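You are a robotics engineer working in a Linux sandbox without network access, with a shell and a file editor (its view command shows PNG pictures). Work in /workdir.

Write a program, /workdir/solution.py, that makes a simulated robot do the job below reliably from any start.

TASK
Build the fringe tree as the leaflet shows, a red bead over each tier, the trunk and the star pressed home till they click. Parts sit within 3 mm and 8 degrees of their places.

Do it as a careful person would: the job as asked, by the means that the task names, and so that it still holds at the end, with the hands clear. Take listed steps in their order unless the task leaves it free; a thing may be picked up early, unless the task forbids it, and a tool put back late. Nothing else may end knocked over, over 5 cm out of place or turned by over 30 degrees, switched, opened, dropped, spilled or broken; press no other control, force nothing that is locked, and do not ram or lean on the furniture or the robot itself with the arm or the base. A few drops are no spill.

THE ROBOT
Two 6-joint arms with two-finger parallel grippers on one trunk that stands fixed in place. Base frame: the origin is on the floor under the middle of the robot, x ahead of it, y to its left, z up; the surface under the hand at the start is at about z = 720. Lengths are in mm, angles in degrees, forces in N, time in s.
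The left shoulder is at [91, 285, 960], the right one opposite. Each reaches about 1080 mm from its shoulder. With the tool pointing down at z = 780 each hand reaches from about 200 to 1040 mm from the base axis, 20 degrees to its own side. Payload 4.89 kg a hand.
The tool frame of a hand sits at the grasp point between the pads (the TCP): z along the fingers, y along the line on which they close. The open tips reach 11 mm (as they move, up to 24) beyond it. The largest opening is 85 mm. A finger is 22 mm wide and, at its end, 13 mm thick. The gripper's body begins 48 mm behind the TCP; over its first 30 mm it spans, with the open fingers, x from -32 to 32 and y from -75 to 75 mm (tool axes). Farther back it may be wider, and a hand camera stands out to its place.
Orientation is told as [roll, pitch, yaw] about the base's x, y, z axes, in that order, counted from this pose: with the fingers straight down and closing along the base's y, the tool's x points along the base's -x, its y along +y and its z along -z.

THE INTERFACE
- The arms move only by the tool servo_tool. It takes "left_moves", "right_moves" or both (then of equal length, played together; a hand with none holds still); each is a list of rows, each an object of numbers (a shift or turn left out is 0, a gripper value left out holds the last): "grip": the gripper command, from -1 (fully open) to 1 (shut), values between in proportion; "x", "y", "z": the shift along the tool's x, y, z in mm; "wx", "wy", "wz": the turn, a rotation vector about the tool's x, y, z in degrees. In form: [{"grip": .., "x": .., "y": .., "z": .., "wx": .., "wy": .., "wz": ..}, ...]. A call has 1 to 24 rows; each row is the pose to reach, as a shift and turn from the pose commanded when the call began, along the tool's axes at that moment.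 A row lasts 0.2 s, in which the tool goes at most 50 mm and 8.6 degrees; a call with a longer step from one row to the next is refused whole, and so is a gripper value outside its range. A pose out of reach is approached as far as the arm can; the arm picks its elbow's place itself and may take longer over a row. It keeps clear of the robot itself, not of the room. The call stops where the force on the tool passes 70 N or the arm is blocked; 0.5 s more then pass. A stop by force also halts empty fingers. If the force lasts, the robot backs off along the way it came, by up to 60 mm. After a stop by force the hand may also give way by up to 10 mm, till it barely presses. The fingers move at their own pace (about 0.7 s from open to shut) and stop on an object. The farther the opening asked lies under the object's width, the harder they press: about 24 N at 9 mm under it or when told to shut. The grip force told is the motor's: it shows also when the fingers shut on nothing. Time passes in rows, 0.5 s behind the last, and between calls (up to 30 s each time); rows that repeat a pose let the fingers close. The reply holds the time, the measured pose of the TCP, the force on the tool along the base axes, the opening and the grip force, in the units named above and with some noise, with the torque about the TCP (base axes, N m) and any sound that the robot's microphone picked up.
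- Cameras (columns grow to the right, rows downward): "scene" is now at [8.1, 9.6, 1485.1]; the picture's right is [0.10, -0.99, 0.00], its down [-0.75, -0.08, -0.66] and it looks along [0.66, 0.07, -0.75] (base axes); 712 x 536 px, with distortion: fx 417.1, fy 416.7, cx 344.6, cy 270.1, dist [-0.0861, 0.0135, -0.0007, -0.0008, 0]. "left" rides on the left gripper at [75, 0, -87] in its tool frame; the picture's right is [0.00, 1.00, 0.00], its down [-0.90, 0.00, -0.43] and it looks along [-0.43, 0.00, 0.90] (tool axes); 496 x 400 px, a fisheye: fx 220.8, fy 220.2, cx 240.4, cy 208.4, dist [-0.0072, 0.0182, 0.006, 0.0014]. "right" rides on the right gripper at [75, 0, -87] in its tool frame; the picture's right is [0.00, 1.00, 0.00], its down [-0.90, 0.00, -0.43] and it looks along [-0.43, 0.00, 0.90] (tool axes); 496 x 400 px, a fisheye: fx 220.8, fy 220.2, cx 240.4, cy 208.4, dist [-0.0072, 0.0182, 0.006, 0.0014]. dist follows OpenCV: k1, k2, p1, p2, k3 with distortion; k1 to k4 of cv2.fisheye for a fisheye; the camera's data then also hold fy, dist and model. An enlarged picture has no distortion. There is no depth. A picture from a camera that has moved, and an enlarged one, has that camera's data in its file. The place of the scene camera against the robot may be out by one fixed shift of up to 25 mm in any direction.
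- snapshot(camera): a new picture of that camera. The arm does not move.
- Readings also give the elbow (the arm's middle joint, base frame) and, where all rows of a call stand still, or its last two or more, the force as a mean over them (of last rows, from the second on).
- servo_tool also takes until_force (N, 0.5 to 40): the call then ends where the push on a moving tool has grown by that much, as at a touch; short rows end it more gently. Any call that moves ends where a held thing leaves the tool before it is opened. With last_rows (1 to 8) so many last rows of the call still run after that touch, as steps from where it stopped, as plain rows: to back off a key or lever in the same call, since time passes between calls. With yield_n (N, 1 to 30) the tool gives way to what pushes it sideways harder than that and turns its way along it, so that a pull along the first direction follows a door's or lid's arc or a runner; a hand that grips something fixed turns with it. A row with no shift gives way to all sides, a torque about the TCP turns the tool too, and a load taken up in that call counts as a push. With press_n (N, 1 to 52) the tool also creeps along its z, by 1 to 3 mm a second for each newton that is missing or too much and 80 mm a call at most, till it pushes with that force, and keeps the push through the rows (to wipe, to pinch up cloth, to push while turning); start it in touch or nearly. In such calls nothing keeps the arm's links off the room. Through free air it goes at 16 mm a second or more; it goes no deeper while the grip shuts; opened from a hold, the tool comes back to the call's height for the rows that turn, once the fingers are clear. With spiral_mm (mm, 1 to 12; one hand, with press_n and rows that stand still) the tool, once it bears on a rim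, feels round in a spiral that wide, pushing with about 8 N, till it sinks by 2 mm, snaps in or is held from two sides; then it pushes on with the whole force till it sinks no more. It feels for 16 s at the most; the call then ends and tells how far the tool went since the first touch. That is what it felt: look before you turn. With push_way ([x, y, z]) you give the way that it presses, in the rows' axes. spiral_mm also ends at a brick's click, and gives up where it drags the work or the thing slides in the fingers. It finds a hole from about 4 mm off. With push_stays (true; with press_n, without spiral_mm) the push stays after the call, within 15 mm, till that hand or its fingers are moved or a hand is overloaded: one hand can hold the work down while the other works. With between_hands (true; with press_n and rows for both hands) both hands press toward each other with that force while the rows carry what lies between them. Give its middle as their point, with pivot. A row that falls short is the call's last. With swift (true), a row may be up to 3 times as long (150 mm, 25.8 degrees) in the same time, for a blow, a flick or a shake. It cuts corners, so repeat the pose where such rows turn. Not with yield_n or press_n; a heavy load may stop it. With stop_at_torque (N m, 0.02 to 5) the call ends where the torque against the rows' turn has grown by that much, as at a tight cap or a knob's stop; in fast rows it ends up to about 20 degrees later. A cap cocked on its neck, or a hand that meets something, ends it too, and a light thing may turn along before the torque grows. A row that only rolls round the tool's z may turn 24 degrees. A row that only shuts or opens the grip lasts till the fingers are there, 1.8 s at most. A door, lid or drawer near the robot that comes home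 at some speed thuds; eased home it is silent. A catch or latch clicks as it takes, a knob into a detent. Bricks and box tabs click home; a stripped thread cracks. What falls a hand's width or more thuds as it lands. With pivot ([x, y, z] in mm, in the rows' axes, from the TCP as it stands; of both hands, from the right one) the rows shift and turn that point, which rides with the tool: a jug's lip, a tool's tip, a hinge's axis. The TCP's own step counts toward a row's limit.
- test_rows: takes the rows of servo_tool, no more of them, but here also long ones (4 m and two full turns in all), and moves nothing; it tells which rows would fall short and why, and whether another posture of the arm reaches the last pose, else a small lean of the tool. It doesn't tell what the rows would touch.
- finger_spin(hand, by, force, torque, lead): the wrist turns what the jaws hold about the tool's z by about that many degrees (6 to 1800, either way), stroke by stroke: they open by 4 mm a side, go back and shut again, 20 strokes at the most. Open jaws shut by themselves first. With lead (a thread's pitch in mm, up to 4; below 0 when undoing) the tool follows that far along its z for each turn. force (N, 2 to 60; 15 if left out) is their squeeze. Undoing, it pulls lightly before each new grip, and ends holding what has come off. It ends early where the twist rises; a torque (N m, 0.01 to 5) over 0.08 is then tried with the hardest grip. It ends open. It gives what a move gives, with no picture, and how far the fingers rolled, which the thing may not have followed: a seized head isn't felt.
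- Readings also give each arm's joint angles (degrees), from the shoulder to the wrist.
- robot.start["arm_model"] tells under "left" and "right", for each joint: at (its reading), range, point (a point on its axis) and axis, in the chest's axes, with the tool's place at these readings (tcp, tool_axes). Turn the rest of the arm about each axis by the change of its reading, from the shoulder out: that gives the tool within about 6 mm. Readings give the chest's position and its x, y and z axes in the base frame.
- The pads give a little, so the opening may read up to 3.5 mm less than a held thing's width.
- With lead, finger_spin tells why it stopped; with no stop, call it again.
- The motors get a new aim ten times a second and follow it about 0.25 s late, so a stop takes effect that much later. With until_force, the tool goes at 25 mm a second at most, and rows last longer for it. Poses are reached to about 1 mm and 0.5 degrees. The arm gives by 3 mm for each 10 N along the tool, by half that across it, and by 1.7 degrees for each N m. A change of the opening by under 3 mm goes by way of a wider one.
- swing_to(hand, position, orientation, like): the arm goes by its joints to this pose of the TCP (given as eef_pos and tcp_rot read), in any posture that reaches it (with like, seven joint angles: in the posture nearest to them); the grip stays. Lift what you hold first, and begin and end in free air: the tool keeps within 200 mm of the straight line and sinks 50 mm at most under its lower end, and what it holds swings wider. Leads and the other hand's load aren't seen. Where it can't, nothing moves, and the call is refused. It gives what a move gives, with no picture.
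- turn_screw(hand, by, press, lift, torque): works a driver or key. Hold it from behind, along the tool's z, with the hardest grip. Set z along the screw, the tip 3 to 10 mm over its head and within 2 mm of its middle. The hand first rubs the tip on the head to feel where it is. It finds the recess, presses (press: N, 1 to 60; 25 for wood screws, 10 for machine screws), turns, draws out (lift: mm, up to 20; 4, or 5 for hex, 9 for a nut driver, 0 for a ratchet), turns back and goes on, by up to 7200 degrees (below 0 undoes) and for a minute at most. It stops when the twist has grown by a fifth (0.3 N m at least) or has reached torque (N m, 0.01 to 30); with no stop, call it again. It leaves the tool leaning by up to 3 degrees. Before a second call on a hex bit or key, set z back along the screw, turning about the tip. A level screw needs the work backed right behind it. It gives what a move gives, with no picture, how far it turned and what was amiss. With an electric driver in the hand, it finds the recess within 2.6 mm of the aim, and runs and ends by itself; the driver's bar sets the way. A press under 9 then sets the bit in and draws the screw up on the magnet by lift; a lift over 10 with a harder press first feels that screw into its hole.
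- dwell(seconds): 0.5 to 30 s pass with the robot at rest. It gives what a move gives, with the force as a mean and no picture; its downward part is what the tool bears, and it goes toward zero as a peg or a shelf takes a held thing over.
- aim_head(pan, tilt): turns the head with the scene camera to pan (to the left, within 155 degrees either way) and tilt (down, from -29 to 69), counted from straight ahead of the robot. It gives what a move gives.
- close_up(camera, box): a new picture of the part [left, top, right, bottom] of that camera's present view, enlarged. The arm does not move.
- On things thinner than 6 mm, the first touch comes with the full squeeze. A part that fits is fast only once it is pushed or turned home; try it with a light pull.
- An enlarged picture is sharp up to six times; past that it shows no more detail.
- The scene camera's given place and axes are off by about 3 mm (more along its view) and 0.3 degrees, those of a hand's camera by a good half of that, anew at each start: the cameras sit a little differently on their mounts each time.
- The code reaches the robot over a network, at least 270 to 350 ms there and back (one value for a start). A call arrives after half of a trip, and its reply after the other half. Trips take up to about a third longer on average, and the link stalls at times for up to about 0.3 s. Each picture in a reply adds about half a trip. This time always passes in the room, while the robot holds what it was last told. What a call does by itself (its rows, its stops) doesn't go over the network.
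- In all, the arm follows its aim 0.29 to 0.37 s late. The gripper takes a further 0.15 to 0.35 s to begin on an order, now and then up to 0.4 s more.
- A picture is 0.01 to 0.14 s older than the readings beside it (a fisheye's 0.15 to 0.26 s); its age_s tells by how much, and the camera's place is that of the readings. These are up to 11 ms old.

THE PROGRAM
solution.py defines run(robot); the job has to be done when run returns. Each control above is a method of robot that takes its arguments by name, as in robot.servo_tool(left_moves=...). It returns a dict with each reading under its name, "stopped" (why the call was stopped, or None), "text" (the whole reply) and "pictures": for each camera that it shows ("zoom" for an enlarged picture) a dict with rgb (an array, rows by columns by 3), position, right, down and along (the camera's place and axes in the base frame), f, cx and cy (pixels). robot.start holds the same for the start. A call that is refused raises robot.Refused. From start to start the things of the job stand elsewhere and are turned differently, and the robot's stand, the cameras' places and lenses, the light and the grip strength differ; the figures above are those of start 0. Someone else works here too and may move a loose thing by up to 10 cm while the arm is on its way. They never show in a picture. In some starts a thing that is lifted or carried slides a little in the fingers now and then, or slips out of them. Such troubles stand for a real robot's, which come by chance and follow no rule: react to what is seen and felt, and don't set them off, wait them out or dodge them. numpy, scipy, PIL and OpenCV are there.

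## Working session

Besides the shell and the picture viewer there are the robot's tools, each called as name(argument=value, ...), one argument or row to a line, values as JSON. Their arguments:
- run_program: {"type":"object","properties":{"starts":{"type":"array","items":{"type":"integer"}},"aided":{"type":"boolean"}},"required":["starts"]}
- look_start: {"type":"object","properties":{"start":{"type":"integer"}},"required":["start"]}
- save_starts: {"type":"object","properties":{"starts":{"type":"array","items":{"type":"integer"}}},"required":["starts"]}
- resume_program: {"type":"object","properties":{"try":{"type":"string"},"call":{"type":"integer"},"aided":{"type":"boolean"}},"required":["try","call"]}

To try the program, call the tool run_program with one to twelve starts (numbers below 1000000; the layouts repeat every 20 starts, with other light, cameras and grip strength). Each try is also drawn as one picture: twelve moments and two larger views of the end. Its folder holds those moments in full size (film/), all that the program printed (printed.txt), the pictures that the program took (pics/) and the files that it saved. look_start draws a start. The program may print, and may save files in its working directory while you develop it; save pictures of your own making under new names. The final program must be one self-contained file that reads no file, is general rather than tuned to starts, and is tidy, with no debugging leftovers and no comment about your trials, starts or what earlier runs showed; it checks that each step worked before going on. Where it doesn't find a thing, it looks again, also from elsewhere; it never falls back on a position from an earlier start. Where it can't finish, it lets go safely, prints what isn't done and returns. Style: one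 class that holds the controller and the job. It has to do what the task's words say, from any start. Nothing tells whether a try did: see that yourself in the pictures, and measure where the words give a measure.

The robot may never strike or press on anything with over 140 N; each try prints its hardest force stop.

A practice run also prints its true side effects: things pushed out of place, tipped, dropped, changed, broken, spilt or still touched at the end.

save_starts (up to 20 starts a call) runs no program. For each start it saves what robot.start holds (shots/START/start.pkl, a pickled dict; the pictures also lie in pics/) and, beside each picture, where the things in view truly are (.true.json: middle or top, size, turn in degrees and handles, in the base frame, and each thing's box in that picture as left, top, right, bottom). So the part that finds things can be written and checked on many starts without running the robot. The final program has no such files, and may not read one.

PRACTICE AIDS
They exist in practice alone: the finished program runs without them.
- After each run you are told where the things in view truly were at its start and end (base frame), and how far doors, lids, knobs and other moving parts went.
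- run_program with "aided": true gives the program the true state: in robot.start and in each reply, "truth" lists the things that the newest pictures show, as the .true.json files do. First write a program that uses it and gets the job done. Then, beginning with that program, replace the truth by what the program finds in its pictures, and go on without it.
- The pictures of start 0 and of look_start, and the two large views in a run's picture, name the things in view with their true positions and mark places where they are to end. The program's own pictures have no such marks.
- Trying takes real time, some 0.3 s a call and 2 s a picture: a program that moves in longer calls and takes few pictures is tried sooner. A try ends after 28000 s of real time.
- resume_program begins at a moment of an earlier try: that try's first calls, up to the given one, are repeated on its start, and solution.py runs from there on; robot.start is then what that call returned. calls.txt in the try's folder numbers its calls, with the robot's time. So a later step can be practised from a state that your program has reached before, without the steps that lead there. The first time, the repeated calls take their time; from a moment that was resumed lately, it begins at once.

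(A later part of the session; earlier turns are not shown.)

```bash
cd /workdir && sed -n 1,420p solution.py
```

```text
"""Builds the fringe tree: trunk, five tiers with a bead over each, and the star.

The scene camera maps the table; a hand camera measures each part by fitting its
outline, on the table and again in the fingers. Parts are held with the hand
leaning, so that the trunk passes in front of the gripper while a part is led
all the way down to its seat.
"""
import collections
import itertools

import cv2
import numpy as np
from scipy import ndimage
from scipy.spatial.transform import Rotation

HANDS = {'left': 1, 'right': -1}
UP = np.array([0., 0., 1.])
LEVEL = np.eye(3)
TOOL_DOWN = np.diag([-1., 1., -1.])
CAMERA_PLACE = np.array([75., 0., -87.])
CAMERA_AXES = np.array([[0., 1., 0.], [-.9026, 0., -.4304], [-.4304, 0., .9026]])
SHUT = 0.
ATTEMPTS = 7
TALLEST = 270
GRID = (10, 10, 30)

# The kit, in mm. A part's origin is the lower end of its bore or foot.
TIERS = {'largest tier': (66., 48.), 'large tier': (57., 44.), 'medium tier': (48., 40.),
         'small tier': (39., 36.), 'smallest tier': (30., 33.)}
UPTURNED = {'fallen ' + name: size for name, size in TIERS.items()}
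HUB, BEAD = 12., 15.
STAND_TOP, HOLDER_TOP = 46., 30.
FOOT, COLLAR_TOP, SHOULDER, TRUNK = 24., 64., 201.5, 212.
ORDER = ['trunk', *itertools.chain(*((tier, 'bead') for tier in TIERS)), 'star']

# Colours as log(red / green), log(blue / green) against the table's grey.
COLOURS = {'red': (1.1, -.15), 'tan': (.25, -.35), 'green': (-.35, -.45), 'brown': (.45, -.45),
           'yellow': (.25, -1.2), 'plaster': (.04, -.08)}

# The hand as spheres (x, y, z, radius) in tool axes, without its fingertips and with a margin at its sides.
HAND_MARGIN = 12
HAND_BODY = np.array(
    [(0, side * y, z, r) for side in (-1, 1)
     for y, z, r in ((42, -20, 14), (70, -38, 17), (72, -62, 17), (68, -86, 17), (20, -35, 20), (20, -70, 27))]
    + [(0, 0, z, 40) for z in (-110, -150, -190)]
    + [(-40, 0, -98, 21), (-40, 0, -122, 21), (84, 0, -104, 23), (55, 0, -116, 10)], float)


def lathe(*profile):
    """Points on the rings (radius, z) of a convex turned body."""
    angle = np.linspace(0, 2 * np.pi, 60, endpoint=False)
    return np.vstack([np.column_stack([r * np.cos(angle), r * np.sin(angle), np.full(60, z)])
                      for r, z in profile])


def star_point(index):
    """The corners of one of the star's five points."""
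    angle = np.radians(72 * index + np.array([-36, 0, 36, 0]))
    radius = np.array([13.3, 28, 13.3, 0])
    return np.array([(r * np.sin(a), y, 31 + r * np.cos(a)) for r, a in zip(radius, angle) for y in (-6, 6)])


# A shape is a list of convex pieces (points, colour, 1 for a solid or -1 for a hole).
SHAPES = {
    'stand': [(lathe((56.2, 0)), 'plaster', 1)],
    'bead': [(lathe((7, 0), (9.2, 2.6), (10.1, 5.8), (10.1, 9.2), (9.2, 12.4), (7, BEAD)), 'red', 1),
             (lathe((4.55, BEAD - 1.1)), 'red', -1)],
    'trunk': [(lathe((4, 0), (5, 1), (5, FOOT)), 'brown', 1), (lathe((9, FOOT), (9, COLLAR_TOP)), 'brown', 1)]
    + [(lathe((4, low), (4, high)), 'brown', 1) for low, high in ((COLLAR_TOP, 140), (140, SHOULDER))]
    + [(lathe((2.5, SHOULDER), (2.5, TRUNK - 1.4), (1.3, TRUNK)), 'brown', 1)],
    'star': [(star_point(i), 'yellow', 1) for i in range(5)] + [(lathe((8, 0), (8, 11.5), (5, 17)), 'yellow', 1)],
    **{name: [(lathe((12.5, 2), (12.5, HUB - 1.4), (11.1, HUB)), 'tan', 1),
              (lathe((15, 0), (radius, HUB - height + 1)), 'green', 1)]
       for name, (radius, height) in TIERS.items()},
}
SHAPES['fallen bead'], SHAPES['fallen trunk'] = SHAPES['bead'], SHAPES['trunk']
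SHAPES['fallen star'] = [(points[:, [1, 0, 2]], colour, sign) for points, colour, sign in SHAPES['star']]
SHAPES.update({'fallen ' + name: [(lathe((15, 0), (radius - 1.5, HUB - height + 2)), 'green', 1), SHAPES[name][0]]
               for name, (radius, height) in TIERS.items()})
HUB_BOTTOM = (lathe((12, -1)), 'tan', 1)

# For each part: its width between the pads, which close along its y, the lean of the fingers against its z,
# and the x and z of the pads' lower corner. An upturned tier is pinched at its rim, along the fringe.
GRASPS = {'bead': (20.5, 50, 0, 1.2), 'fallen bead': (20.5, 50, -5.5, -7.),
          'trunk': (8., 50, 0, COLLAR_TOP + 2.5), 'fallen trunk': (8., 75, .5, COLLAR_TOP + 4),
          'star': (12., 50, 0, 19.), 'fallen star': (53.3, 65, -3.5, 25.),
          **{name: (25., 50, 0, 3.2) for name in TIERS},
          **{name: (7., 90 + np.degrees(np.arctan2(height - HUB - 1, radius - 15)), -radius, HUB - height + 1)
             for name, (radius, height) in UPTURNED.items()}}

# The patch of colour that gives a kind of thing away: its ranges of red, of blue and of radius, its height on the
# thing and how far it is in front of the axis, how far it may be off that point, and the half size of the thing.
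Patch = collections.namedtuple('Patch', 'reds blues radii height front reach half')
PATCHES = {'stand': Patch((.25, .62), (-.8, -.1), (7, 26), -21, 57, 50, 120),
           'tier': Patch((-2, -.14), (-2, -.14), (8, 75), -12, 0, 35, 95),
           'bead': Patch((.62, 3), (-.45, 2), (5.5, 13), 7.5, 0, 10, 30),
           'star': Patch((0, .45), (-3, -.75), (4.5, 22), 31, 0, 15, 55),
           'trunk': Patch((.25, .62), (-.8, -.1), (5.5, 14), 44, 0, 25, 175)}

# How a thing may rest: standing, lying flat, or propped up on something.
# Each way gives the shape, its tilt, the height of its origin over the table and the spacing of the turns to try.
STANDING = [('stand', 0, STAND_TOP, 360), ('bead', 0, 0, 360), ('star', 0, HOLDER_TOP, 24),
            ('trunk', 0, HOLDER_TOP - FOOT, 360), *((name, 0, TIERS[name][1] - HUB, 360) for name in TIERS)]
LYING = [('fallen bead', 90, 10.1, 24), ('fallen trunk', 92, 11, 5), ('fallen star', 92, 8, 12), ('star', 0, 0, 24)]
PROPPED = [('star', 4, HOLDER_TOP + 3, 12), ('star', 72, 13, 12),
           ('fallen star', 92, HOLDER_TOP + 8, 12), ('fallen star', 60, 8, 12),
           ('fallen trunk', 66, 4, 5), ('fallen trunk', 78, 5, 5), ('fallen trunk', 100, 38, 5),
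           *((name, 20, TIERS[name][1] - HUB + 20, 45) for name in TIERS),
           *((name, tilt, HUB + 3, spacing) for name in UPTURNED
             for tilt, spacing in ((180, 360), (155, 45), (140, 20), (126, 20)))]


def kind(name):
    return name.split()[-1]


def upright(name):
    return name.removeprefix('fallen ')


def other_than(hand):
    return next(name for name in HANDS if name != hand)


def least_width(name):
    """The least opening at which the fingers may still hold a part."""
    return (BEAD if name == 'fallen bead' else GRASPS[name][0]) - 4.5


def underside(name, axes):
    """The height of a part's lowest point against its origin."""
    return min((points @ axes[2]).min() for points, _, _ in SHAPES[name])


def stack_top(parts):
    """The height on the trunk up to which some parts fill it."""
    return COLLAR_TOP + sum({'tier': HUB, 'bead': BEAD}.get(kind(name), 0) for name in parts)


def treetop(parts, low=0.):
    """The shape of the bare end of the trunk and of the last part on it, down to a height."""
    top = stack_top(parts)
    pieces = [SHAPES['trunk'][-1], (lathe((4, max(top - 1, low)), (4, SHOULDER)), 'brown', 1)]
    if top > max(low + 25, COLLAR_TOP):
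        points, colour, _ = SHAPES[parts[-1]][0]
        pieces.append((points + UP * (top - points[:, 2].max()), colour, 1))
    return pieces


def unit(vector):
    return vector / np.linalg.norm(vector, axis=-1, keepdims=True)


def turned(vector):
    """The rotation matrix of a rotation vector in degrees."""
    return Rotation.from_rotvec(vector, degrees=True).as_matrix()


def turn_of(matrix):
    return Rotation.from_matrix(matrix).as_rotvec(degrees=True)


def leaning(azimuth, lean):
    """Tool axes with the fingers leaning toward the azimuth and the camera on top."""
    return turned(UP * azimuth) @ turned([0, -lean, 0]) @ np.diag([1., -1., -1.])


def fingertip(opening):
    """How far the fingers reach beyond the tool's point at an opening."""
    return np.sqrt(57.15 ** 2 - (opening / 2 - 5.1) ** 2) - 32.9


def azimuth_of(axes):
    return np.degrees(np.arctan2(axes[0, 1], -axes[1, 1]))


class FringeTree:
    """The controller and the job."""

    def __init__(self, robot):
        self.robot = robot
        self.state = dict(robot.start)
        self.lenses = dict(robot.start['pictures'])
        self.arms = {hand: self.measure_arm(robot.start['arm_model'][hand]) for hand in HANDS}
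        self.mount_error = {camera: np.zeros(6) for camera in self.lenses}
        self.grey = {camera: self.grey_of(view) for camera, view in self.lenses.items()}
        self.table = 720.
        self.things = []
        self.holder = []
        self.free = True
        self.unknown = None
        self.room = None
        self.stand = None
        self.calibrated = False
        self.done = []
        self.attempts = 0
        self.grasps_tried = []
        self.hand = 'right'
        self.held = None
        self.held_aside = None
        self.source = None
        self.shifting = False
        self.clicked = False

    # ------------------------------------------------------------------ motion

    def call(self, control, **arguments):
        reply = getattr(self.robot, control)(**arguments)
        self.state.update(reply)
        self.clicked |= 'snap' in reply['text'] or 'click' in reply['text']
        return reply

    def pose(self, hand=None):
        hand = hand or self.hand
        axes = Rotation.from_euler('xyz', self.state[hand + '_tcp_rot'], degrees=True).as_matrix() @ TOOL_DOWN
        return np.array(self.state[hand + '_eef_pos'], float), axes

    def opening(self):
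        return self.state[self.hand + '_gripper_width']

    def rows_for(self, poses, opening=None):
        origin, axes = self.pose()
        rows = []
        for place, aim in poses:
            values = np.r_[axes.T @ (place - origin), turn_of(axes.T @ aim)]
            rows.append(dict(zip(('x', 'y', 'z', 'wx', 'wy', 'wz'), map(float, values))))
            if opening is not None:
                rows[-1]['grip'] = float(np.clip(1 - opening / 42.5, -1, 1))
        return rows

    def play(self, poses, opening=None, **options):
        """Runs through the poses, a row each; tells whether the arm was stopped on the way."""
        calls = int(np.ceil(len(poses) / 22))
        for indices in np.array_split(np.arange(len(poses)), calls):
            rows = self.rows_for([poses[i] for i in indices], opening)
            stopped = self.call('servo_tool', **{self.hand + '_moves': rows}, **options)['stopped']
            if self.held and self.opening() < least_width(self.held[0]):
                name, self.held = self.held[0], None
                raise RuntimeError('the %s slipped out of the fingers' % name)
            if stopped:
                return True
        return False

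    @staticmethod
    def line(start, end, speed):
        """Poses a row apart on the straight way between two poses."""
        turn = turn_of(start[1].T @ end[1])
        count = int(np.ceil(max(np.linalg.norm(end[0] - start[0]) * 5 / speed, np.linalg.norm(turn) / 7, 1e-3)))
        return [(start[0] + (end[0] - start[0]) * t, start[1] @ turned(turn * t))
                for t in np.arange(1, count + 1) / count]

    def move(self, place, axes=None, speed=120., opening=None, **options):
        """A straight move that comes to rest; tells whether it was stopped."""
        start = self.pose()
        poses = self.line(start, (place, start[1] if axes is None else axes), speed)
        return self.play(poses + poses[-1:], opening, **options)

    def settle(self, place, axes, tolerance=.7):
        """Corrects what is left of the arm's error after a move."""
        for _ in range(3):
            now = self.pose()[0]
            if np.linalg.norm((place - now) * [1, 1, .5]) < tolerance:
                break
            self.move(now + (place - now) * .6, axes, 40)

    def set_opening(self, opening):
        self.play([self.pose()], opening)

    def swing(self, start, end, speed):
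        """Poses that take the wrist round the shoulder without winding it past its stop."""
        arm = self.arms[self.hand]
        wrists = [place - axes[:, 2] * arm['hand'] - arm['base'] for place, axes in (start, end)]
        polar = np.array([(np.hypot(*wrist[:2]), np.arctan2(wrist[1], wrist[0])) for wrist in wrists])
        spin = self.winding(self.hand, *end) - self.winding(self.hand, *start)
        rest = turn_of(start[1].T @ turned(-UP * spin) @ end[1])

        def at(t):
            axes = turned(UP * spin * t) @ start[1] @ turned(rest * t)
            radius, angle = polar[0] + (polar[1] - polar[0]) * t
            place = arm['base'] + radius * np.array([np.cos(angle), np.sin(angle), 0]) + axes[:, 2] * arm['hand']
            place[2] = start[0][2] + (end[0][2] - start[0][2]) * t
            return place, axes

        longest = np.linalg.norm(np.diff([at(t)[0] for t in np.linspace(0, 1, 11)], axis=0), axis=1).max() * 10
        count = int(np.ceil(max(longest * 5 / speed, np.hypot(spin, np.linalg.norm(rest)) / 7.5, 1e-3)))
        return [at(t) for t in np.arange(1, count + 1) / count]

    def above(self, pose, rise):
        """A pose lifted, and drawn in toward the shoulder as far as the arm's reach demands."""
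        place = pose[0] + UP * rise
        inward = unit((self.arms[self.hand]['base'] - place) * [1, 1, 0])
        options = [place + inward * pull for pull in np.arange(0, rise + 1, 20)]
        return max(options, key=lambda option: min(.1, self.skeleton(self.hand, option, pose[1])[1])), pose[1]

    def route(self, place, axes, speed):
        """The lowest way up, over and down to a pose that keeps clear of everything."""
        start, end = self.pose(), (place, axes)

        def clear(poses, margin):
            return all(self.clearance(self.hand, *pose) > margin for pose in poses)

        def tops(pose):
            margin = min(25, self.clearance(self.hand, *pose)) - 4
            lifted = [(rise, self.above(pose, rise)) for rise in range(0, 450, 45)]
            return [(rise, top, self.clearance(self.hand, *top)) for rise, top in lifted
                    if clear(self.line(pose, top, 200), margin)]

        pairs = sorted(itertools.product(tops(start), tops(end)), key=lambda pair: pair[0][0] + pair[1][0])
        for wanted in (28, 14):
            for (rise, first, gap), (_, last, other_gap) in pairs:
                if min(gap, other_gap) > wanted and clear(self.swing(first, last, 200), wanted - 3):
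                    return (self.line(start, first, speed) * (rise > 0) + self.swing(first, last, speed)
                            + self.line(last, end, speed))
        raise RuntimeError('there is no free way for the %s arm' % self.hand)

    def travel(self, place, axes, opening=None):
        poses = self.route(place, axes, 130 if self.held else 210)
        if self.play(poses + poses[-1:], opening) or np.linalg.norm(self.pose()[0] - place) > 10:
            raise RuntimeError('the %s arm was stopped on its way' % self.hand)

    def park(self):
        """Takes the working arm up and aside, out of the scene camera's view of the table."""
        side = HANDS[self.hand]
        place = self.arms[self.hand]['base'] + [540, side * 150, 240]
        if np.linalg.norm(self.pose()[0] - place) > 15:
            self.travel(place, leaning(180 + side * 100, 0))

    def switch_hands(self):
        self.hand, self.held, self.held_aside = other_than(self.hand), self.held_aside, self.held

    def use(self, hand):
        if hand != self.hand:
            self.park()
            self.switch_hands()

    # ------------------------------------------------------------------ reach and clearance

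    def measure_arm(self, model):
        point, axis = np.array(model['point']), np.array(model['axis'])
        along = point - np.outer((point - point[0]) @ axis[1], axis[1])
        wrist = point[6] + axis[6] * ((point[5] - point[6]) @ axis[6])
        return {'base': point[0] + self.state['chest position'],
                'upper': np.linalg.norm(along[3] - along[1]), 'fore': np.linalg.norm(along[4] - along[3]),
                'offset': abs((point[5] - point[0]) @ axis[1]), 'link': np.linalg.norm(wrist - point[5]),
                'hand': np.linalg.norm(wrist - model['tcp'])}

    def heading(self, hand, wrist):
        offset = min(1, self.arms[hand]['offset'] / np.hypot(*wrist[:2]))
        return np.arctan2(wrist[1], wrist[0]) + HANDS[hand] * np.arcsin(offset)

    def winding(self, hand, place, axes):
        """The tool's azimuth, counted within the one full turn that the wrist allows."""
        arm = self.arms[hand]
        heading = np.degrees(self.heading(hand, place - axes[:, 2] * arm['hand'] - arm['base']))
        return heading + (azimuth_of(axes) - heading) % 360

    def skeleton(self, hand, place, axes):
        """The hand and arm as spheres, and the ease of the posture: 1 at best, under 0 out of reach."""
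        arm = self.arms[hand]
        wrist = place - axes[:, 2] * arm['hand']
        heading = self.heading(hand, wrist - arm['base'])
        across = np.array([-np.sin(heading), np.cos(heading), 0])
        link = unit(np.cross(axes[:, 2], across))
        middle = wrist - link * arm['link']
        outer = middle + across * HANDS[hand] * arm['offset']
        span = np.linalg.norm(outer - arm['base'])
        out = (outer - arm['base']) / span
        foot = np.clip((span ** 2 + arm['upper'] ** 2 - arm['fore'] ** 2) / (2 * span), -arm['upper'], arm['upper'])
        elbow = arm['base'] + out * foot + np.cross(out, across) * np.sqrt(arm['upper'] ** 2 - foot ** 2)
        inward = -across * HANDS[hand] * arm['offset']
        bones = [(wrist + axes[:, 2] * 40, wrist - axes[:, 2] * 20, 3), (wrist, middle - link * 20, 4),
                 (middle, outer - inward * .15, 5), (outer, elbow, 10), (elbow + inward, arm['base'] + inward, 6)]
        spheres = [np.column_stack([place + HAND_BODY[:, :3] @ axes.T, HAND_BODY[:, 3]])]
        spheres += [np.column_stack([np.linspace(a, b, n), np.full(n, 45)]) for a, b, n in bones]
        wind = abs((azimuth_of(axes) - np.degrees(heading) + 180) % 360 - 180)
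        ahead = (outer - arm['base']) @ np.cross(across, UP)
        ease = min(1, (arm['upper'] + arm['fore'] - 12 - span) / 60, (ahead - 130) / 120, (wind - 12) / 15)
        return np.vstack(spheres), ease

    def posts(self, things):
        """The tree and some loose parts as upright cylinders (x, y, radius, top)."""
        found = []
        if self.stand is not None:
            top = stack_top(self.done)
            rings = [(63, FOOT)] + [(9, TRUNK)] * bool(self.done) + [(28, SHOULDER + 59)] * ('star' in self.done)
            rings += [(67, min(top, COLLAR_TOP + 15)), (45, top)] * (top > COLLAR_TOP)
            found += [(*self.stand[:2], radius, self.on_trunk(height)[2]) for radius, height in rings]
        for thing in things:
            found += self.bulk(thing['name'], thing['place'], thing['axes'])
        return found

    def holder_posts(self):
        return [(*place[:2], 43, self.table + HOLDER_TOP + 10) for place in self.holder]

    @staticmethod
    def bulk(name, place, axes):
        """A part as a few upright cylinders."""
        if kind(name) == 'tier':
            radius, height = TIERS[upright(name)]
            rings = [(radius, HUB - height * .7), (radius * .65, HUB - height * .45), (radius * .35 + 5, HUB)]
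        else:
            rings = {'bead': [(11, BEAD)], 'star': [(28, 40), (10, 59)],
                     'trunk': [(9, z) for z in np.linspace(0, TRUNK, 13)]}[kind(name)]
        slant = np.hypot(*axes[2, :2])
        return [(*(place + axes[:, 2] * z)[:2], r, place[2] + axes[2, 2] * z + r * slant) for r, z in rings]

    def clearance(self, hand, place, axes, target=None):
        """The least gap in mm between the arm, with its load, and the table, the things and the other arm.

        With a target, the fingers are at work on it or on the tree, and don't count.
        """
        spheres, ease = self.skeleton(hand, place, axes)
        if ease < 0:
            return -100.
        spheres = spheres[:-6]
        if target is None:
            tips = [(0, y, 10, 18) for y in (-1, 1) * np.array(self.state[hand + '_gripper_width'] / 2)]
            tips += self.load_spheres() if hand == self.hand else []
            tips = np.array(tips, float)
            spheres = np.vstack([np.column_stack([place + tips[:, :3] @ axes.T, tips[:, 3]]), spheres])
```

View /workdir/m1.png

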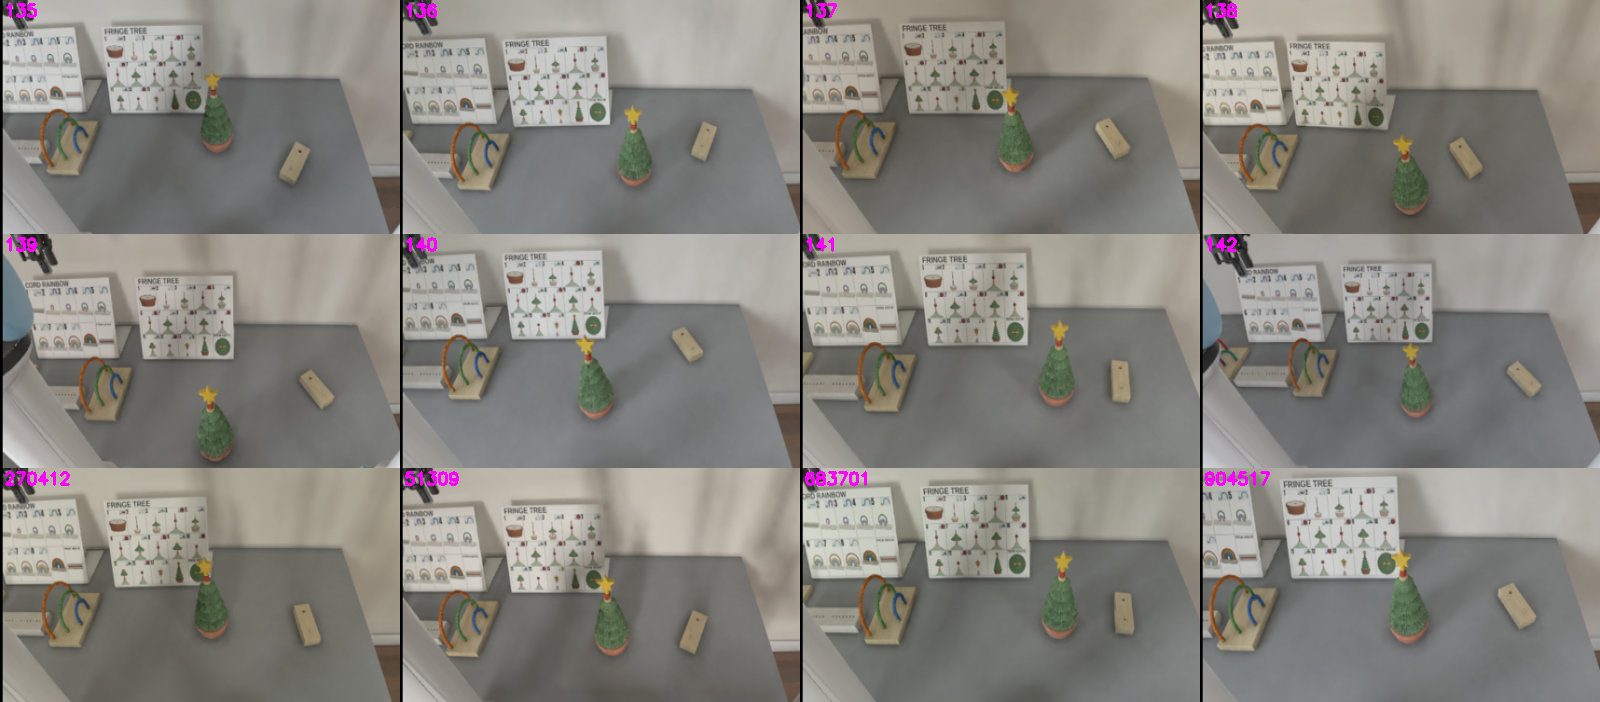

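```bash
cd /workdir && for d in runs/032* runs/033*; do echo "== $d"; cat $d/printed.txt | head -12; done
```

```text
== runs/032_start123
== runs/032_start124
== runs/032_start125
the small tier slipped out of the fingers
== runs/032_start126
== runs/032_start127
== runs/032_start128
the small tier slipped out of the fingers
== runs/032_start129
the bead did not reach its seat
== runs/032_start130
== runs/032_start131
== runs/032_start132
the bead is not where it was
== runs/032_start133
== runs/032_start134
== runs/033_start135
== runs/033_start136
== runs/033_start137
the bead slipped out of the fingers
the bead rests otherwise than it seemed to
the smallest tier slipped out of the fingers
the smallest tier slipped out of the fingers
== runs/033_start138
== runs/033_start139
== runs/033_start140
the bead did not reach its seat
== runs/033_start141
the bead is not where it was
== runs/033_start142
== runs/033_start270412
== runs/033_start51309
== runs/033_start683701
== runs/033_start904517
```

```bash
cd /workdir && grep -n -i "star" solution.py | grep -v -i "start" ; ls runs/033_start135 runs/033_start135/film; ls *.png | head -80; ls *.md *.txt 2>/dev/null
```

```text
1:"""Builds the fringe tree: trunk, five tiers with a bead over each, and the star.
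34:ORDER = ['trunk', *itertools.chain(*((tier, 'bead') for tier in TIERS)), 'star']
56:def star_point(index):
57:    """The corners of one of the star's five points."""
71:    'star': [(star_point(i), 'yellow', 1) for i in range(5)] + [(lathe((8, 0), (8, 11.5), (5, 17)), 'yellow', 1)],
77:SHAPES['fallen star'] = [(points[:, [1, 0, 2]], colour, sign) for points, colour, sign in SHAPES['star']]
86:          'star': (12., 50, 0, 19.), 'fallen star': (53.3, 65, -3.5, 25.),
97:           'star': Patch((0, .45), (-3, -.75), (4.5, 22), 31, 0, 15, 55),
102:STANDING = [('stand', 0, STAND_TOP, 360), ('bead', 0, 0, 360), ('star', 0, HOLDER_TOP, 24),
104:LYING = [('fallen bead', 90, 10.1, 24), ('fallen trunk', 92, 11, 5), ('fallen star', 92, 8, 12), ('star', 0, 0, 24)]
105:PROPPED = [('star', 4, HOLDER_TOP + 3, 12), ('star', 72, 13, 12),
106:           ('fallen star', 92, HOLDER_TOP + 8, 12), ('fallen star', 60, 8, 12),
385:            rings = [(63, FOOT)] + [(9, TRUNK)] * bool(self.done) + [(28, SHOULDER + 59)] * ('star' in self.done)
402:            rings = {'bead': [(11, BEAD)], 'star': [(28, 40), (10, 59)],
439:            points = {'bead': [(0, 0, 7, 12)], 'star': [(0, 0, 28, 30)],
738:        shape, spin = SHAPES[name], 15 if kind(name) == 'star' else .01
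817:        """Places the holder by the trunk and the star, for as long as they stand in it."""
819:        if 'star' not in places or self.source and kind(self.source['name']) == 'star':
822:            self.holder = np.linspace(places['trunk'], places['star'], 3)
824:            self.holder = self.holder + places['star'] - self.holder[-1]
984:        spacing = 180 if name == 'star' else 360 if fallen and name not in UPTURNED else 10
1077:        return {'bead': (14, 7), 'star': (32, 35), 'trunk': (35, 80)}[kind(name)]
1094:        """Stands the fallen star on its socket, so that it can be taken by its faces."""
1096:        self.source.update(name='star', axes=self.source['axes'] @ turned(UP * 90))
1163:        if plan and (plan[0]['name'] in UPTURNED or plan[0]['name'] == 'fallen star' and self.attempts < 4):
1164:            (self.stand_up if name == 'star' else self.turn_over)(plan)
1178:        shorts = {'trunk': UP * 15 - thing['axes'][:, 0] * 35, 'star': UP * 45}
1204:        if self.held[0] in ('trunk', 'star'):
1248:        The trunk and the star come from the side, where the scene camera sees how they are held
1249:        and the star faces the front.
1261:                if kind(self.held[0]) in ('trunk', 'star'):
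1265:                    score -= 100 * abs(axes[0, 0]) * (self.held[0] == 'star')
1373:        back = 85 if self.held[0] == 'star' else 130
1382:        """Whether the last of some parts is on its seat: the trunk and the star by their click, the rest by sight."""
1383:        if parts[-1] in ('trunk', 'star'):
1420:        {'trunk': self.plant_trunk, 'star': self.crown}.get(name, self.thread)()
runs/033_start135:
calls.txt
film
film.png
pics
printed.txt
solution.py

runs/033_start135/film:
00_0s.png
01_31s.png
02_74s.png
03_111s.png
04_159s.png
05_221s.png
06_276s.png
07_359s.png
08_459s.png
09_552s.png
10_632s.png
11_693s.png
m1.png
m2.png
```

```bash
cd /workdir && sed -n 1080,1447p solution.py
```

```text
        """Takes up a part and sets it down on a free spot, with a tilt and at a height over the table."""
        self.shifting = True
        self.pick(*plan)
        self.source = self.free_spot(tilt, height)
        self.put_back()

    def shift(self, things, steep=False):
        """Gives one of some parts more room, if any grasp gets at one."""
        plan = self.plan_pick(things, steep, least_gap=12) or self.plan_pick(things, steep=True)
        if plan:
            self.set_aside(plan, *next(way[1:3] for way in STANDING + LYING if way[0] == plan[0]['name']))
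            self.survey()

    def stand_up(self, plan):
        """Stands the fallen star on its socket, so that it can be taken by its faces."""
        self.set_aside(plan, 0, 0)
        self.source.update(name='star', axes=self.source['axes'] @ turned(UP * 90))
        self.survey()

    def turn_over(self, plan):
        """Lifts an upturned tier by its fringe, passes it to the other hand and stands it up."""
        self.shifting = True
        self.pick(*plan)
        self.travel(*self.carrying(*self.meeting_place()))
        self.switch_hands()
        self.take_hub()
        self.switch_hands()
        self.let_go()
        self.use(other_than(self.hand))
        self.source = self.free_spot(0, TIERS[self.held[0]][1] - HUB)
        self.put_back()
        self.survey()

    def meeting_place(self):
        """A pose in the air for the pinched tier, its hub toward the other hand, that both arms reach at ease."""
        options = []
        for x, y, z, turn in itertools.product((450, 550, 650), (-150, 0, 150), (180, 330), (-45, -20, 0, 20, 45)):
            place = np.array([x, y, self.table + z])
            axes = turned(UP * (turn - 90 * HANDS[self.hand])) @ turned([0, 90, 0])
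            hub = self.grasp_pose(self.grasps({'name': upright(self.held[0]), 'place': place, 'axes': axes})[0])
            poses = [(self.hand, *self.carrying(place, axes)), (other_than(self.hand), *hub),
                     (other_than(self.hand), hub[0] + axes[:, 2] * 70, hub[1])]
            score = min(min(self.clearance(*pose), 60) + 20 * self.skeleton(*pose)[1] for pose in poses)
            options.append((score - .02 * z - .1 * abs(turn), place, axes))
        return max(options, key=lambda option: option[0])[1:]

    def take_hub(self):
        """Grasps the hub of the tier in the other hand, whose pads hold its fringe flat."""
        name, place, axes = upright(self.held_aside[0]), *self.held_aside[1:]
        origin, tool = self.pose(other_than(self.hand))
        shape = [(place + points @ axes.T, colour, sign) for points, colour, sign in SHAPES[name]]
        for back, reach in ((70, 15), (25, 6), (2, None)):
            thing = self.grasps({'name': name, 'place': origin + tool @ place, 'axes': tool @ axes})[0]
            grasp = self.grasp_pose(thing)[0] + thing['axes'][:, 2] * back, self.grasp_pose(thing)[1]
            if back > 50:
                self.travel(*grasp, opening=GRASPS[name][0] + 18)
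            else:
                self.move(*grasp, 25, until_force=4)
            if reach:
                view = self.zoom(self.hand, thing['place'], TIERS[name][0] + reach)
                origin, tool, share = self.fit(view, shape, origin, tool, (6, 1, 6, 3, 8, 3), reach)
                if share < .4:
                    raise RuntimeError('the %s is not seen in the other hand' % name)
        self.settle(*grasp, 1)
        self.close_on(thing)

    def make_room(self):
        """Shifts the parts that the tree would hem in, before it is there."""
        things, self.things, self.done = self.things, [], ORDER[:-1]
        hemmed_in = [thing for thing in things if thing['name'] in ('bead', *TIERS)
                     and np.linalg.norm((thing['place'] - self.stand)[:2]) < 220
                     and not self.plan_pick([thing], least_gap=8)]
        self.things, self.done = things, []
        for thing in hemmed_in:
            self.shift([thing])

    def fetch(self, name):
        """Takes up a part; if the hand cannot lean to it, or has failed to three times, shifts it first."""
        self.search(name)
        plan, stuck = self.plan_pick(self.loose(name)), len(self.grasps_tried) == 3
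        if stuck or not plan:
            self.shift(self.loose(name), stuck)
            plan = self.plan_pick(self.loose(name), least_gap=-HAND_MARGIN)
        if plan and (plan[0]['name'] in UPTURNED or plan[0]['name'] == 'fallen star' and self.attempts < 4):
            (self.stand_up if name == 'star' else self.turn_over)(plan)
            plan = self.plan_pick(self.loose(name), least_gap=-HAND_MARGIN)
        if not plan or plan[0]['name'] in UPTURNED:
            raise RuntimeError('no arm can get at the %s' % name)
        self.shifting = False
        self.pick(*plan)

    def pick(self, target, thing, hand):
        name = thing['name']
        self.grasps_tried.append(self.grasp_pose(thing))
        self.use(hand)
        self.travel(*self.hover_pose(thing), opening=GRASPS[name][0] + 18)
        self.things = [other for other in self.things if other is not target]
        place, tool = self.locate(thing, first=True)
        shorts = {'trunk': UP * 15 - thing['axes'][:, 0] * 35, 'star': UP * 45}
        self.move(place + (tool[:, 2] * -35 if name in UPTURNED else shorts.get(name, UP * 22)), tool)
        place, tool = self.locate(thing, first=False)
        if self.move(place, tool, 20, until_force=5) and np.linalg.norm(self.pose()[0] - place) > 3:
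            raise RuntimeError('the fingers met something on their way to the %s' % name)
        self.settle(place, tool, 1)
        self.close_on(thing)
        self.source = thing
        self.draw_out()

    def close_on(self, thing):
        """Shuts the fingers on a part, which centres it between them."""
        name = thing['name']
        self.set_opening(SHUT)
        if not least_width(name) < self.opening() < GRASPS[name][0] + 2.5:
            raise RuntimeError('the fingers missed the %s' % name)
        origin, tool = self.pose()
        aside = (origin - self.grasp_pose(thing)[0]) @ tool[:, 1]
        self.hold(name, thing['place'] + tool[:, 1] * aside, thing['axes'])

    def draw_out(self):
        """Lifts the held part out of its holder, and takes it out from under the tree's fringe."""
        origin, tool = self.pose()
        away = (self.load()[0] - self.stand) * [1, 1, 0]
        overlap = max(radius + 85 - np.linalg.norm([x, y] - self.stand[:2])
                      for x, y, radius, _ in self.bulk(self.held[0], *self.load()))
        if self.held[0] in ('trunk', 'star'):
            self.move(origin + UP * (FOOT + 6 if self.held[0] == 'trunk' else 16), tool, 25)
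        elif overlap > 0 and len(self.done) > 1:
            self.move(origin + UP * 4 + unit(away) * (overlap + 5), tool, 25, until_force=5)

    def put_back(self):
        """Sets the held part down at its place on the table."""
        place, axes = self.source['place'], self.source['axes']
        self.travel(*self.carrying(place + UP * 40, axes))
        self.lower(place - UP * 3, axes, 15, 4)
        self.let_go()
        self.things.append(self.source)

    def hold(self, name, place, axes):
        origin, tool = self.pose()
        self.held = (name, tool.T @ (place - origin), tool.T @ axes)

    def load(self):
        """The pose of the held part."""
        origin, tool = self.pose()
        return origin + tool @ self.held[1], tool @ self.held[2]

    def carrying(self, place, axes):
        """The tool's pose that gives the held part a pose."""
        tool = axes @ self.held[2].T
        return place - tool @ self.held[1], tool

    def inspect(self, view):
        """Measures how the part lies in the fingers."""
        name = self.held[0]
        slack = (4, .5, 1.5 if name in ('bead', *TIERS) else 3, 8 if kind(name) == 'bead' else .5, 5, .01)
        place, axes = self.load()
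        fits = [self.fit(view, SHAPES[name], place + axes[:, 2] * slide, axes, slack, 12, (-999, SHOULDER))
                for slide in ((0, -10, -20, 10) if name == 'fallen trunk' else (0,))]
        place, axes, share = max(fits, key=lambda fit: fit[2])
        if share < .35:
            raise RuntimeError('the %s is not seen in the fingers' % name)
        self.hold(name, place, axes)

    # ------------------------------------------------------------------ building

    def plan_approach(self, top, seat, back):
        """The level axes in which the held part comes to the tree: at ease, clear and with little turning.

        The trunk and the star come from the side, where the scene camera sees how they are held
        and the star faces the front.
        """
        hand, options = self.hand, []
        eye = self.lenses['scene']['position']
        for azimuth in range(0, 360, 10):
            axes = turned(UP * azimuth)
            poses = [self.carrying(place, axes) for place in (top - axes[:, 0] * back, top, seat)]
            ease = min(self.skeleton(hand, *pose)[1] for pose in poses)
            if ease > 0:
                gap = min(self.clearance(hand, *poses[0]), self.clearance(hand, *poses[2], target=True) + 12)
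                score = min(gap, 20) + 20 * ease
                score -= .02 * abs(self.winding(hand, *poses[0]) - self.winding(hand, *self.pose()))
                if kind(self.held[0]) in ('trunk', 'star'):
                    arm, sight = self.skeleton(hand, *poses[1])[0][len(HAND_BODY):], unit(top - eye)
                    hidden = np.linalg.norm(np.cross(arm[:, :3] - eye, sight), axis=1).min() < 95
                    score -= 40 * abs(axes[:2, 0] @ unit(sight[:2])) + 40 * hidden
                    score -= 100 * abs(axes[0, 0]) * (self.held[0] == 'star')
                options.append((score, azimuth))
        if not options:
            raise RuntimeError('the %s arm cannot reach the tree' % hand)
        return turned(UP * max(options)[1])

    def on_trunk(self, height):
        return self.stand + UP * (height - FOOT)

    def find_tip(self):
        """Measures the top of the trunk with the hand camera: by colour, then by edges, as a sheen may grey it."""
        view, shape = self.zoom(self.hand, self.on_trunk(TRUNK - 15), 40), treetop(self.done, TRUNK - 75)
        foot, _, share = self.fit(view, shape, self.on_trunk(0), LEVEL, (30, 30, .01, .01, .01, .01), 12,
                                  (TRUNK - 74, TRUNK))
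        if share < .45:
            raise RuntimeError('the top of the trunk is not where it was')
        self.stand = self.sharpest(view, shape[:2], foot, (SHOULDER - 8, TRUNK)) + UP * FOOT

    def side_view(self, point, half, shape, place):
        """An enlarged scene picture, shifted so that it shows a piece of the tree where that was measured."""
        view = self.zoom('scene', point, half)
        found, _, share = self.fit(view, shape, place, LEVEL, (20, 20, .1, .01, .01, .01), 6)
        if share < .3:
            raise RuntimeError('the scene camera does not see the tree')
        return dict(view, place=view['place'] + place - found)

    def lower(self, place, axes, speed, force):
        """Lowers the held part till it meets a force; returns how far short of the place it is."""
        self.move(*self.carrying(place, axes), speed, until_force=force)
        return self.load()[0][2] - place[2]

    def work_down(self, height, axes, speed, force):
        """Lowers the held part along the trunk, feeling round where it catches; tells whether it got down."""
        name, place, frame = self.held
        for angle in (None, None, 0, 180, 90, 270, 45, 225, 135, 315):
            if angle is not None:
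                self.held = (name, place + self.pose()[1].T @ turned(UP * angle) @ [1.2, 0, 0], frame)
                self.move(*self.carrying(np.r_[self.stand[:2], self.load()[0][2] + 2.5], axes), 20)
            if self.lower(self.on_trunk(height), axes, speed, force) < 3.5:
                return True
        return False

    def press(self, force, **options):
        """Presses the held part straight down."""
        way = self.pose()[1].T @ -UP
        self.play([self.pose()] * 8, press_n=force, push_way=[float(value) for value in way], **options)

    def let_go(self):
        name = self.held[0]
        self.held = None
        self.set_opening(GRASPS[name][0] + 16)
        place, tool = self.pose()
        self.move(place - tool[:, 2] * 70, speed=100)

    def push_home(self, mouth, depth, axes):
        """Leads the held part into or onto its mate and presses it till it clicks."""
        name = self.held[0]
        self.clicked = False
        if self.lower(mouth + UP * 3, axes, 25, 5) < 2.5:
            self.settle(*self.carrying(mouth + UP * 3, axes))
        if self.lower(mouth - UP * 6, axes, 8, 5) > 3 and not self.clicked:
            self.press(8, spiral_mm=4)
        if not self.clicked and self.load()[0][2] < mouth[2] - 3:
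            self.lower(mouth - UP * (depth + 2), axes, 10, 7)
            for force in (12, 20, 30):
                if not self.clicked:
                    self.press(force)
        if not self.clicked:
            self.move(*self.carrying(mouth + UP * 20, axes), 25)
            raise RuntimeError('the %s did not click home' % name)
        self.press(10)

    def plant_trunk(self):
        back = 60 if self.held[0] == 'trunk' else 120
        axes = self.plan_approach(self.stand + UP * 35, self.on_trunk(0), back)
        self.travel(*self.carrying(self.stand + UP * 35 - axes[:, 0] * back, axes))
        view = self.zoom(self.hand, self.stand, 85)
        stand, _, share = self.fit(view, SHAPES['stand'], self.stand, LEVEL, (40, 40, .01, .01, .01, .01), 25)
        if share < .4:
            raise RuntimeError('the stand is not where it was')
        self.stand = stand
        self.move(*self.carrying(stand + UP * 28, axes), 80)
        self.inspect(self.side_view(stand + UP * 88, 130, SHAPES['stand'], stand))
        self.push_home(stand, FOOT, axes)

    def thread(self):
        """Leads a tier or a bead down the trunk till it rests on the stack."""
        name = self.held[0]
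        radius, skirt = (TIERS[name][0], TIERS[name][1] - HUB) if name in TIERS else (20, 0)
        seat, overhang = stack_top(self.done), max(-GRASPS[name][3], 0)
        over, back = TRUNK + skirt + 18, 60 + radius * .75
        axes = self.plan_approach(self.on_trunk(over), self.on_trunk(seat), back)
        self.travel(*self.carrying(self.on_trunk(over) - axes[:, 0] * back, axes))
        size, centre = self.framing(name)
        self.inspect(self.zoom(self.hand, self.load()[0] + UP * centre, size + 8))
        self.find_tip()
        way = [self.pose()] + [self.carrying(self.on_trunk(height), axes) for height in (over, TRUNK + 4)]
        self.play(self.line(*way[:2], 100) + self.line(*way[1:], 60) + way[-1:])
        self.settle(*way[-1])
        seated = (self.lower(self.on_trunk(SHOULDER + 3), axes, 12, 4) < 4
                  and self.work_down(SHOULDER - 6, axes, 8, 6)
                  and self.work_down(seat + overhang + 5, axes, 25, 8)
                  and .5 < self.lower(self.on_trunk(seat - 5), axes, 7, 4) < 10 + overhang)
        if not seated:
            self.move(*self.carrying(self.on_trunk(over), axes), 25)
            raise RuntimeError('the %s did not reach its seat' % name)

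    def crown(self):
        back = 85 if self.held[0] == 'star' else 130
        axes = self.plan_approach(self.on_trunk(TRUNK + 18), self.on_trunk(SHOULDER), back)
        self.travel(*self.carrying(self.on_trunk(TRUNK + 18) - axes[:, 0] * back, axes))
        self.find_tip()
        self.move(*self.carrying(self.on_trunk(TRUNK + 18), axes), 80)
        self.inspect(self.side_view(self.on_trunk(TRUNK + 25), 60, treetop(self.done), self.on_trunk(0)))
        self.push_home(self.on_trunk(TRUNK), TRUNK - SHOULDER, axes)

    def sits(self, parts):
        """Whether the last of some parts is on its seat: the trunk and the star by their click, the rest by sight."""
        if parts[-1] in ('trunk', 'star'):
            return self.clicked
        view = self.zoom('scene', self.on_trunk(stack_top(parts)), 100)
        return self.fit(view, treetop(parts)[2:], self.on_trunk(0), LEVEL, (3, 3, 1, .01, .01, .01), 5)[2] > .42

    def tick_off(self, name):
        self.done.append(name)
        self.attempts, self.grasps_tried, self.clicked = 0, [], False

    def step_back(self):
        """Opens fingers that have shut without their part, parks the arms, and goes on with one that holds a part."""
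        if not self.held and self.state[self.hand + '_finger_force'] > 5:
            self.set_opening(self.opening() + 25)
        if self.held_aside:
            self.use(other_than(self.hand))
        self.park()

    def mount(self, name):
        """One attempt at the next part, from whatever state the last one left.

        A part that is still in the hand is offered again at once, then after a look round, and then put back.
        """
        if not (self.held and self.attempts % 3 == 1):
            self.step_back()
            self.find_tree()
            if not self.attempts and len(self.done) > 1 and not self.sits(self.done):
                raise RuntimeError('the %s is not seen on its seat' % self.done.pop())
            if self.attempts and not self.held and self.sits(self.done + [name]):
                self.tick_off(name)
                return
            self.survey()
        if self.held and (self.shifting or self.attempts % 3 == 0):
            self.put_back()
        if not self.held:
            if not self.done and self.attempts < 3:
                self.make_room()
            self.fetch(name)
        {'trunk': self.plant_trunk, 'star': self.crown}.get(name, self.thread)()
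        self.tick_off(name)
        self.let_go()

    def attempt(self, step, *arguments):
        try:
            step(*arguments)
        except (RuntimeError, ValueError, self.robot.Refused) as trouble:
            print(trouble)
            self.attempts += 1

    def build(self):
        while not self.calibrated and self.attempts < ATTEMPTS:
            self.attempt(self.prepare)
        while self.done != ORDER and self.attempts < ATTEMPTS:
            self.attempt(self.mount, ORDER[len(self.done)])
        if self.held_aside:
            self.attempt(self.step_back)
        for release in (self.put_back, self.let_go):
            if self.held:
                self.attempt(release)
        self.attempt(self.step_back)
        if self.done != ORDER:
            print('not mounted:', ', '.join(ORDER[len(self.done):]))


def run(robot):
    FringeTree(robot).build()
```

```bash
cd /workdir && ls; ls start0 start0/pics; cat shots/0/pics/000_scene.true.json | head -120; tail -12 runs/033_start135/calls.txt | cut -c1-400; ls runs/033_start135/pics | tail
```

```text
an.py
base.py
core.py
core_v1.py
core_v10.py
core_v11.py
core_v2.py
core_v3.py
core_v4.py
core_v5.py
core_v6.py
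core_v7.py
core_v8.py
core_v9.py
dev.py
drop.py
e1.py
e2.py
e3.py
e4.py
e5.py
e6.py
e7.py
e8.py
e9.py
ed.py
ends.py
exp.py
fits.py
lg.sh
m1.png
m2.png
mont.py
pics
runs
seg.py
shots
solution.py
st.py
start0
stats.py
t12.py
t2.py
t3.py
t4.py
t5.py
t6.py
t_b.py
t_bead.py
t_h.py
t_mc.py
t_mc2.py
t_p.py
t_plan.py
t_r.py
t_rec.py
t_sits.py
t_st.py
t_survey.py
t_tip.py
t_tip2.py
t_tr.py
t_u.py
t_u2.py
t_u3.py
t_u4.py
t_v.py
tips.pkl
tr.py
unused.py
start0:
pics

start0/pics:
000_left.json
000_left.png
000_right.json
000_right.png
000_scene.json
000_scene.png
{"time_s": 0.0, "things": [{"name": "tree stand", "centre": [543.0, 151.0, 743.0], "size": [125.0, 125.0, 46.0], "yaw": 165.0, "tilt": 0, "foot_top_z": [720.0, 766.0], "box": [277, 283, 336, 337]}, {"name": "largest fringe tier", "centre": [713.0, 34.0, 744.0], "size": [134.0, 134.0, 48.0], "yaw": 86.0, "tilt": 0, "foot_top_z": [720.0, 768.0], "box": [340, 246, 392, 286]}, {"name": "spacer bead", "centre": [562.0, 281.0, 727.0], "size": [21.0, 21.0, 15.0], "yaw": -162.0, "tilt": 0, "foot_top_z": [720.0, 735.0], "box": [248, 299, 257, 309]}, {"name": "large fringe tier", "centre": [723.0, 221.0, 742.0], "size": [116.0, 116.0, 44.0], "yaw": 47.0, "tilt": 0, "foot_top_z": [720.0, 764.0], "box": [269, 241, 313, 273]}, {"name": "spacer bead", "centre": [437.0, 297.0, 727.0], "size": [21.0, 21.0, 15.0], "yaw": 3.0, "tilt": 0, "foot_top_z": [720.0, 735.0], "box": [226, 346, 236, 357]}, {"name": "medium fringe tier", "centre": [453.0, -21.0, 740.0], "size": [98.0, 98.0, 40.0], "yaw": -76.0, "tilt": 0, "foot_top_z": [720.0, 760.0], "box": [361, 340, 406, 380]}, {"name": "spacer bead", "centre": [753.0, 436.0, 727.0], "size": [21.0, 21.0, 15.0], "yaw": -37.0, "tilt": 0, "foot_top_z": [720.0, 735.0], "box": [209, 236, 217, 244]}, {"name":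 "small fringe tier", "centre": [635.0, 418.0, 738.0], "size": [79.0, 79.0, 36.0], "yaw": 132.0, "tilt": 0, "foot_top_z": [720.0, 756.0], "box": [190, 264, 222, 288]}, {"name": "spacer bead", "centre": [524.0, 406.0, 727.0], "size": [21.0, 21.0, 15.0], "yaw": 92.0, "tilt": 0, "foot_top_z": [720.0, 735.0], "box": [190, 308, 199, 317]}, {"name": "smallest fringe tier", "centre": [401.0, -136.0, 736.0], "size": [61.0, 61.0, 33.0], "yaw": -179.0, "tilt": 0, "foot_top_z": [720.0, 753.0], "box": [426, 375, 455, 402]}, {"name": "spacer bead", "centre": [513.0, 351.0, 727.0], "size": [21.0, 21.0, 15.0], "yaw": 69.0, "tilt": 0, "foot_top_z": [720.0, 735.0], "box": [212, 314, 221, 324]}, {"name": "tree trunk", "centre": [826.0, -186.0, 832.0], "size": [18.0, 18.0, 212.0], "yaw": -64.0, "tilt": 0, "foot_top_z": [726.0, 938.0], "box": [450, 209, 461, 234]}, {"name": "wooden star", "centre": [754.0, -221.0, 779.0], "size": [53.0, 16.0, 59.0], "yaw": -64.0, "tilt": 0, "foot_top_z": [750.0, 809.0], "box": [464, 234, 484, 255]}, {"name": "blue cord arch", "centre": [665.0, 621.0, 770.0], "size": [83.0, 12.0, 86.0], "yaw": 0.0, "tilt": 0, "foot_top_z": [727.0, 813.0], "box": [115, 231, 138, 267]}, {"name": "green cord arch", "centre": [665.0, 665.0, 784.0], "size": [137.0, 12.0, 114.0], "yaw": 0.0, "tilt": 0, "foot_top_z": [727.0, 841.0], "box": [90, 219, 127, 275]}, {"name": "orange cord arch", "centre": [665.0, 709.0, 798.0], "size": [193.0, 12.0, 142.0], "yaw": 0.0, "tilt": 0, "foot_top_z": [727.0, 869.0], "box": [65, 205, 117, 283]}]}316 668.7 s servo_tool
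317 669.1 s close_up
318 671.9 s servo_tool
319 672.2 s close_up
320 674.5 s servo_tool
321 675.9 s servo_tool
322 678.4 s servo_tool
323 680.5 s servo_tool
324 683.2 s servo_tool
325 685.3 s servo_tool
326 687.4 s servo_tool
327 692.5 s servo_tool
348_scene.json
348_scene.png
350_zoom.json
350_zoom.png
352_zoom.json
352_zoom.png
358_zoom.json
358_zoom.png
360_zoom.json
360_zoom.png
```

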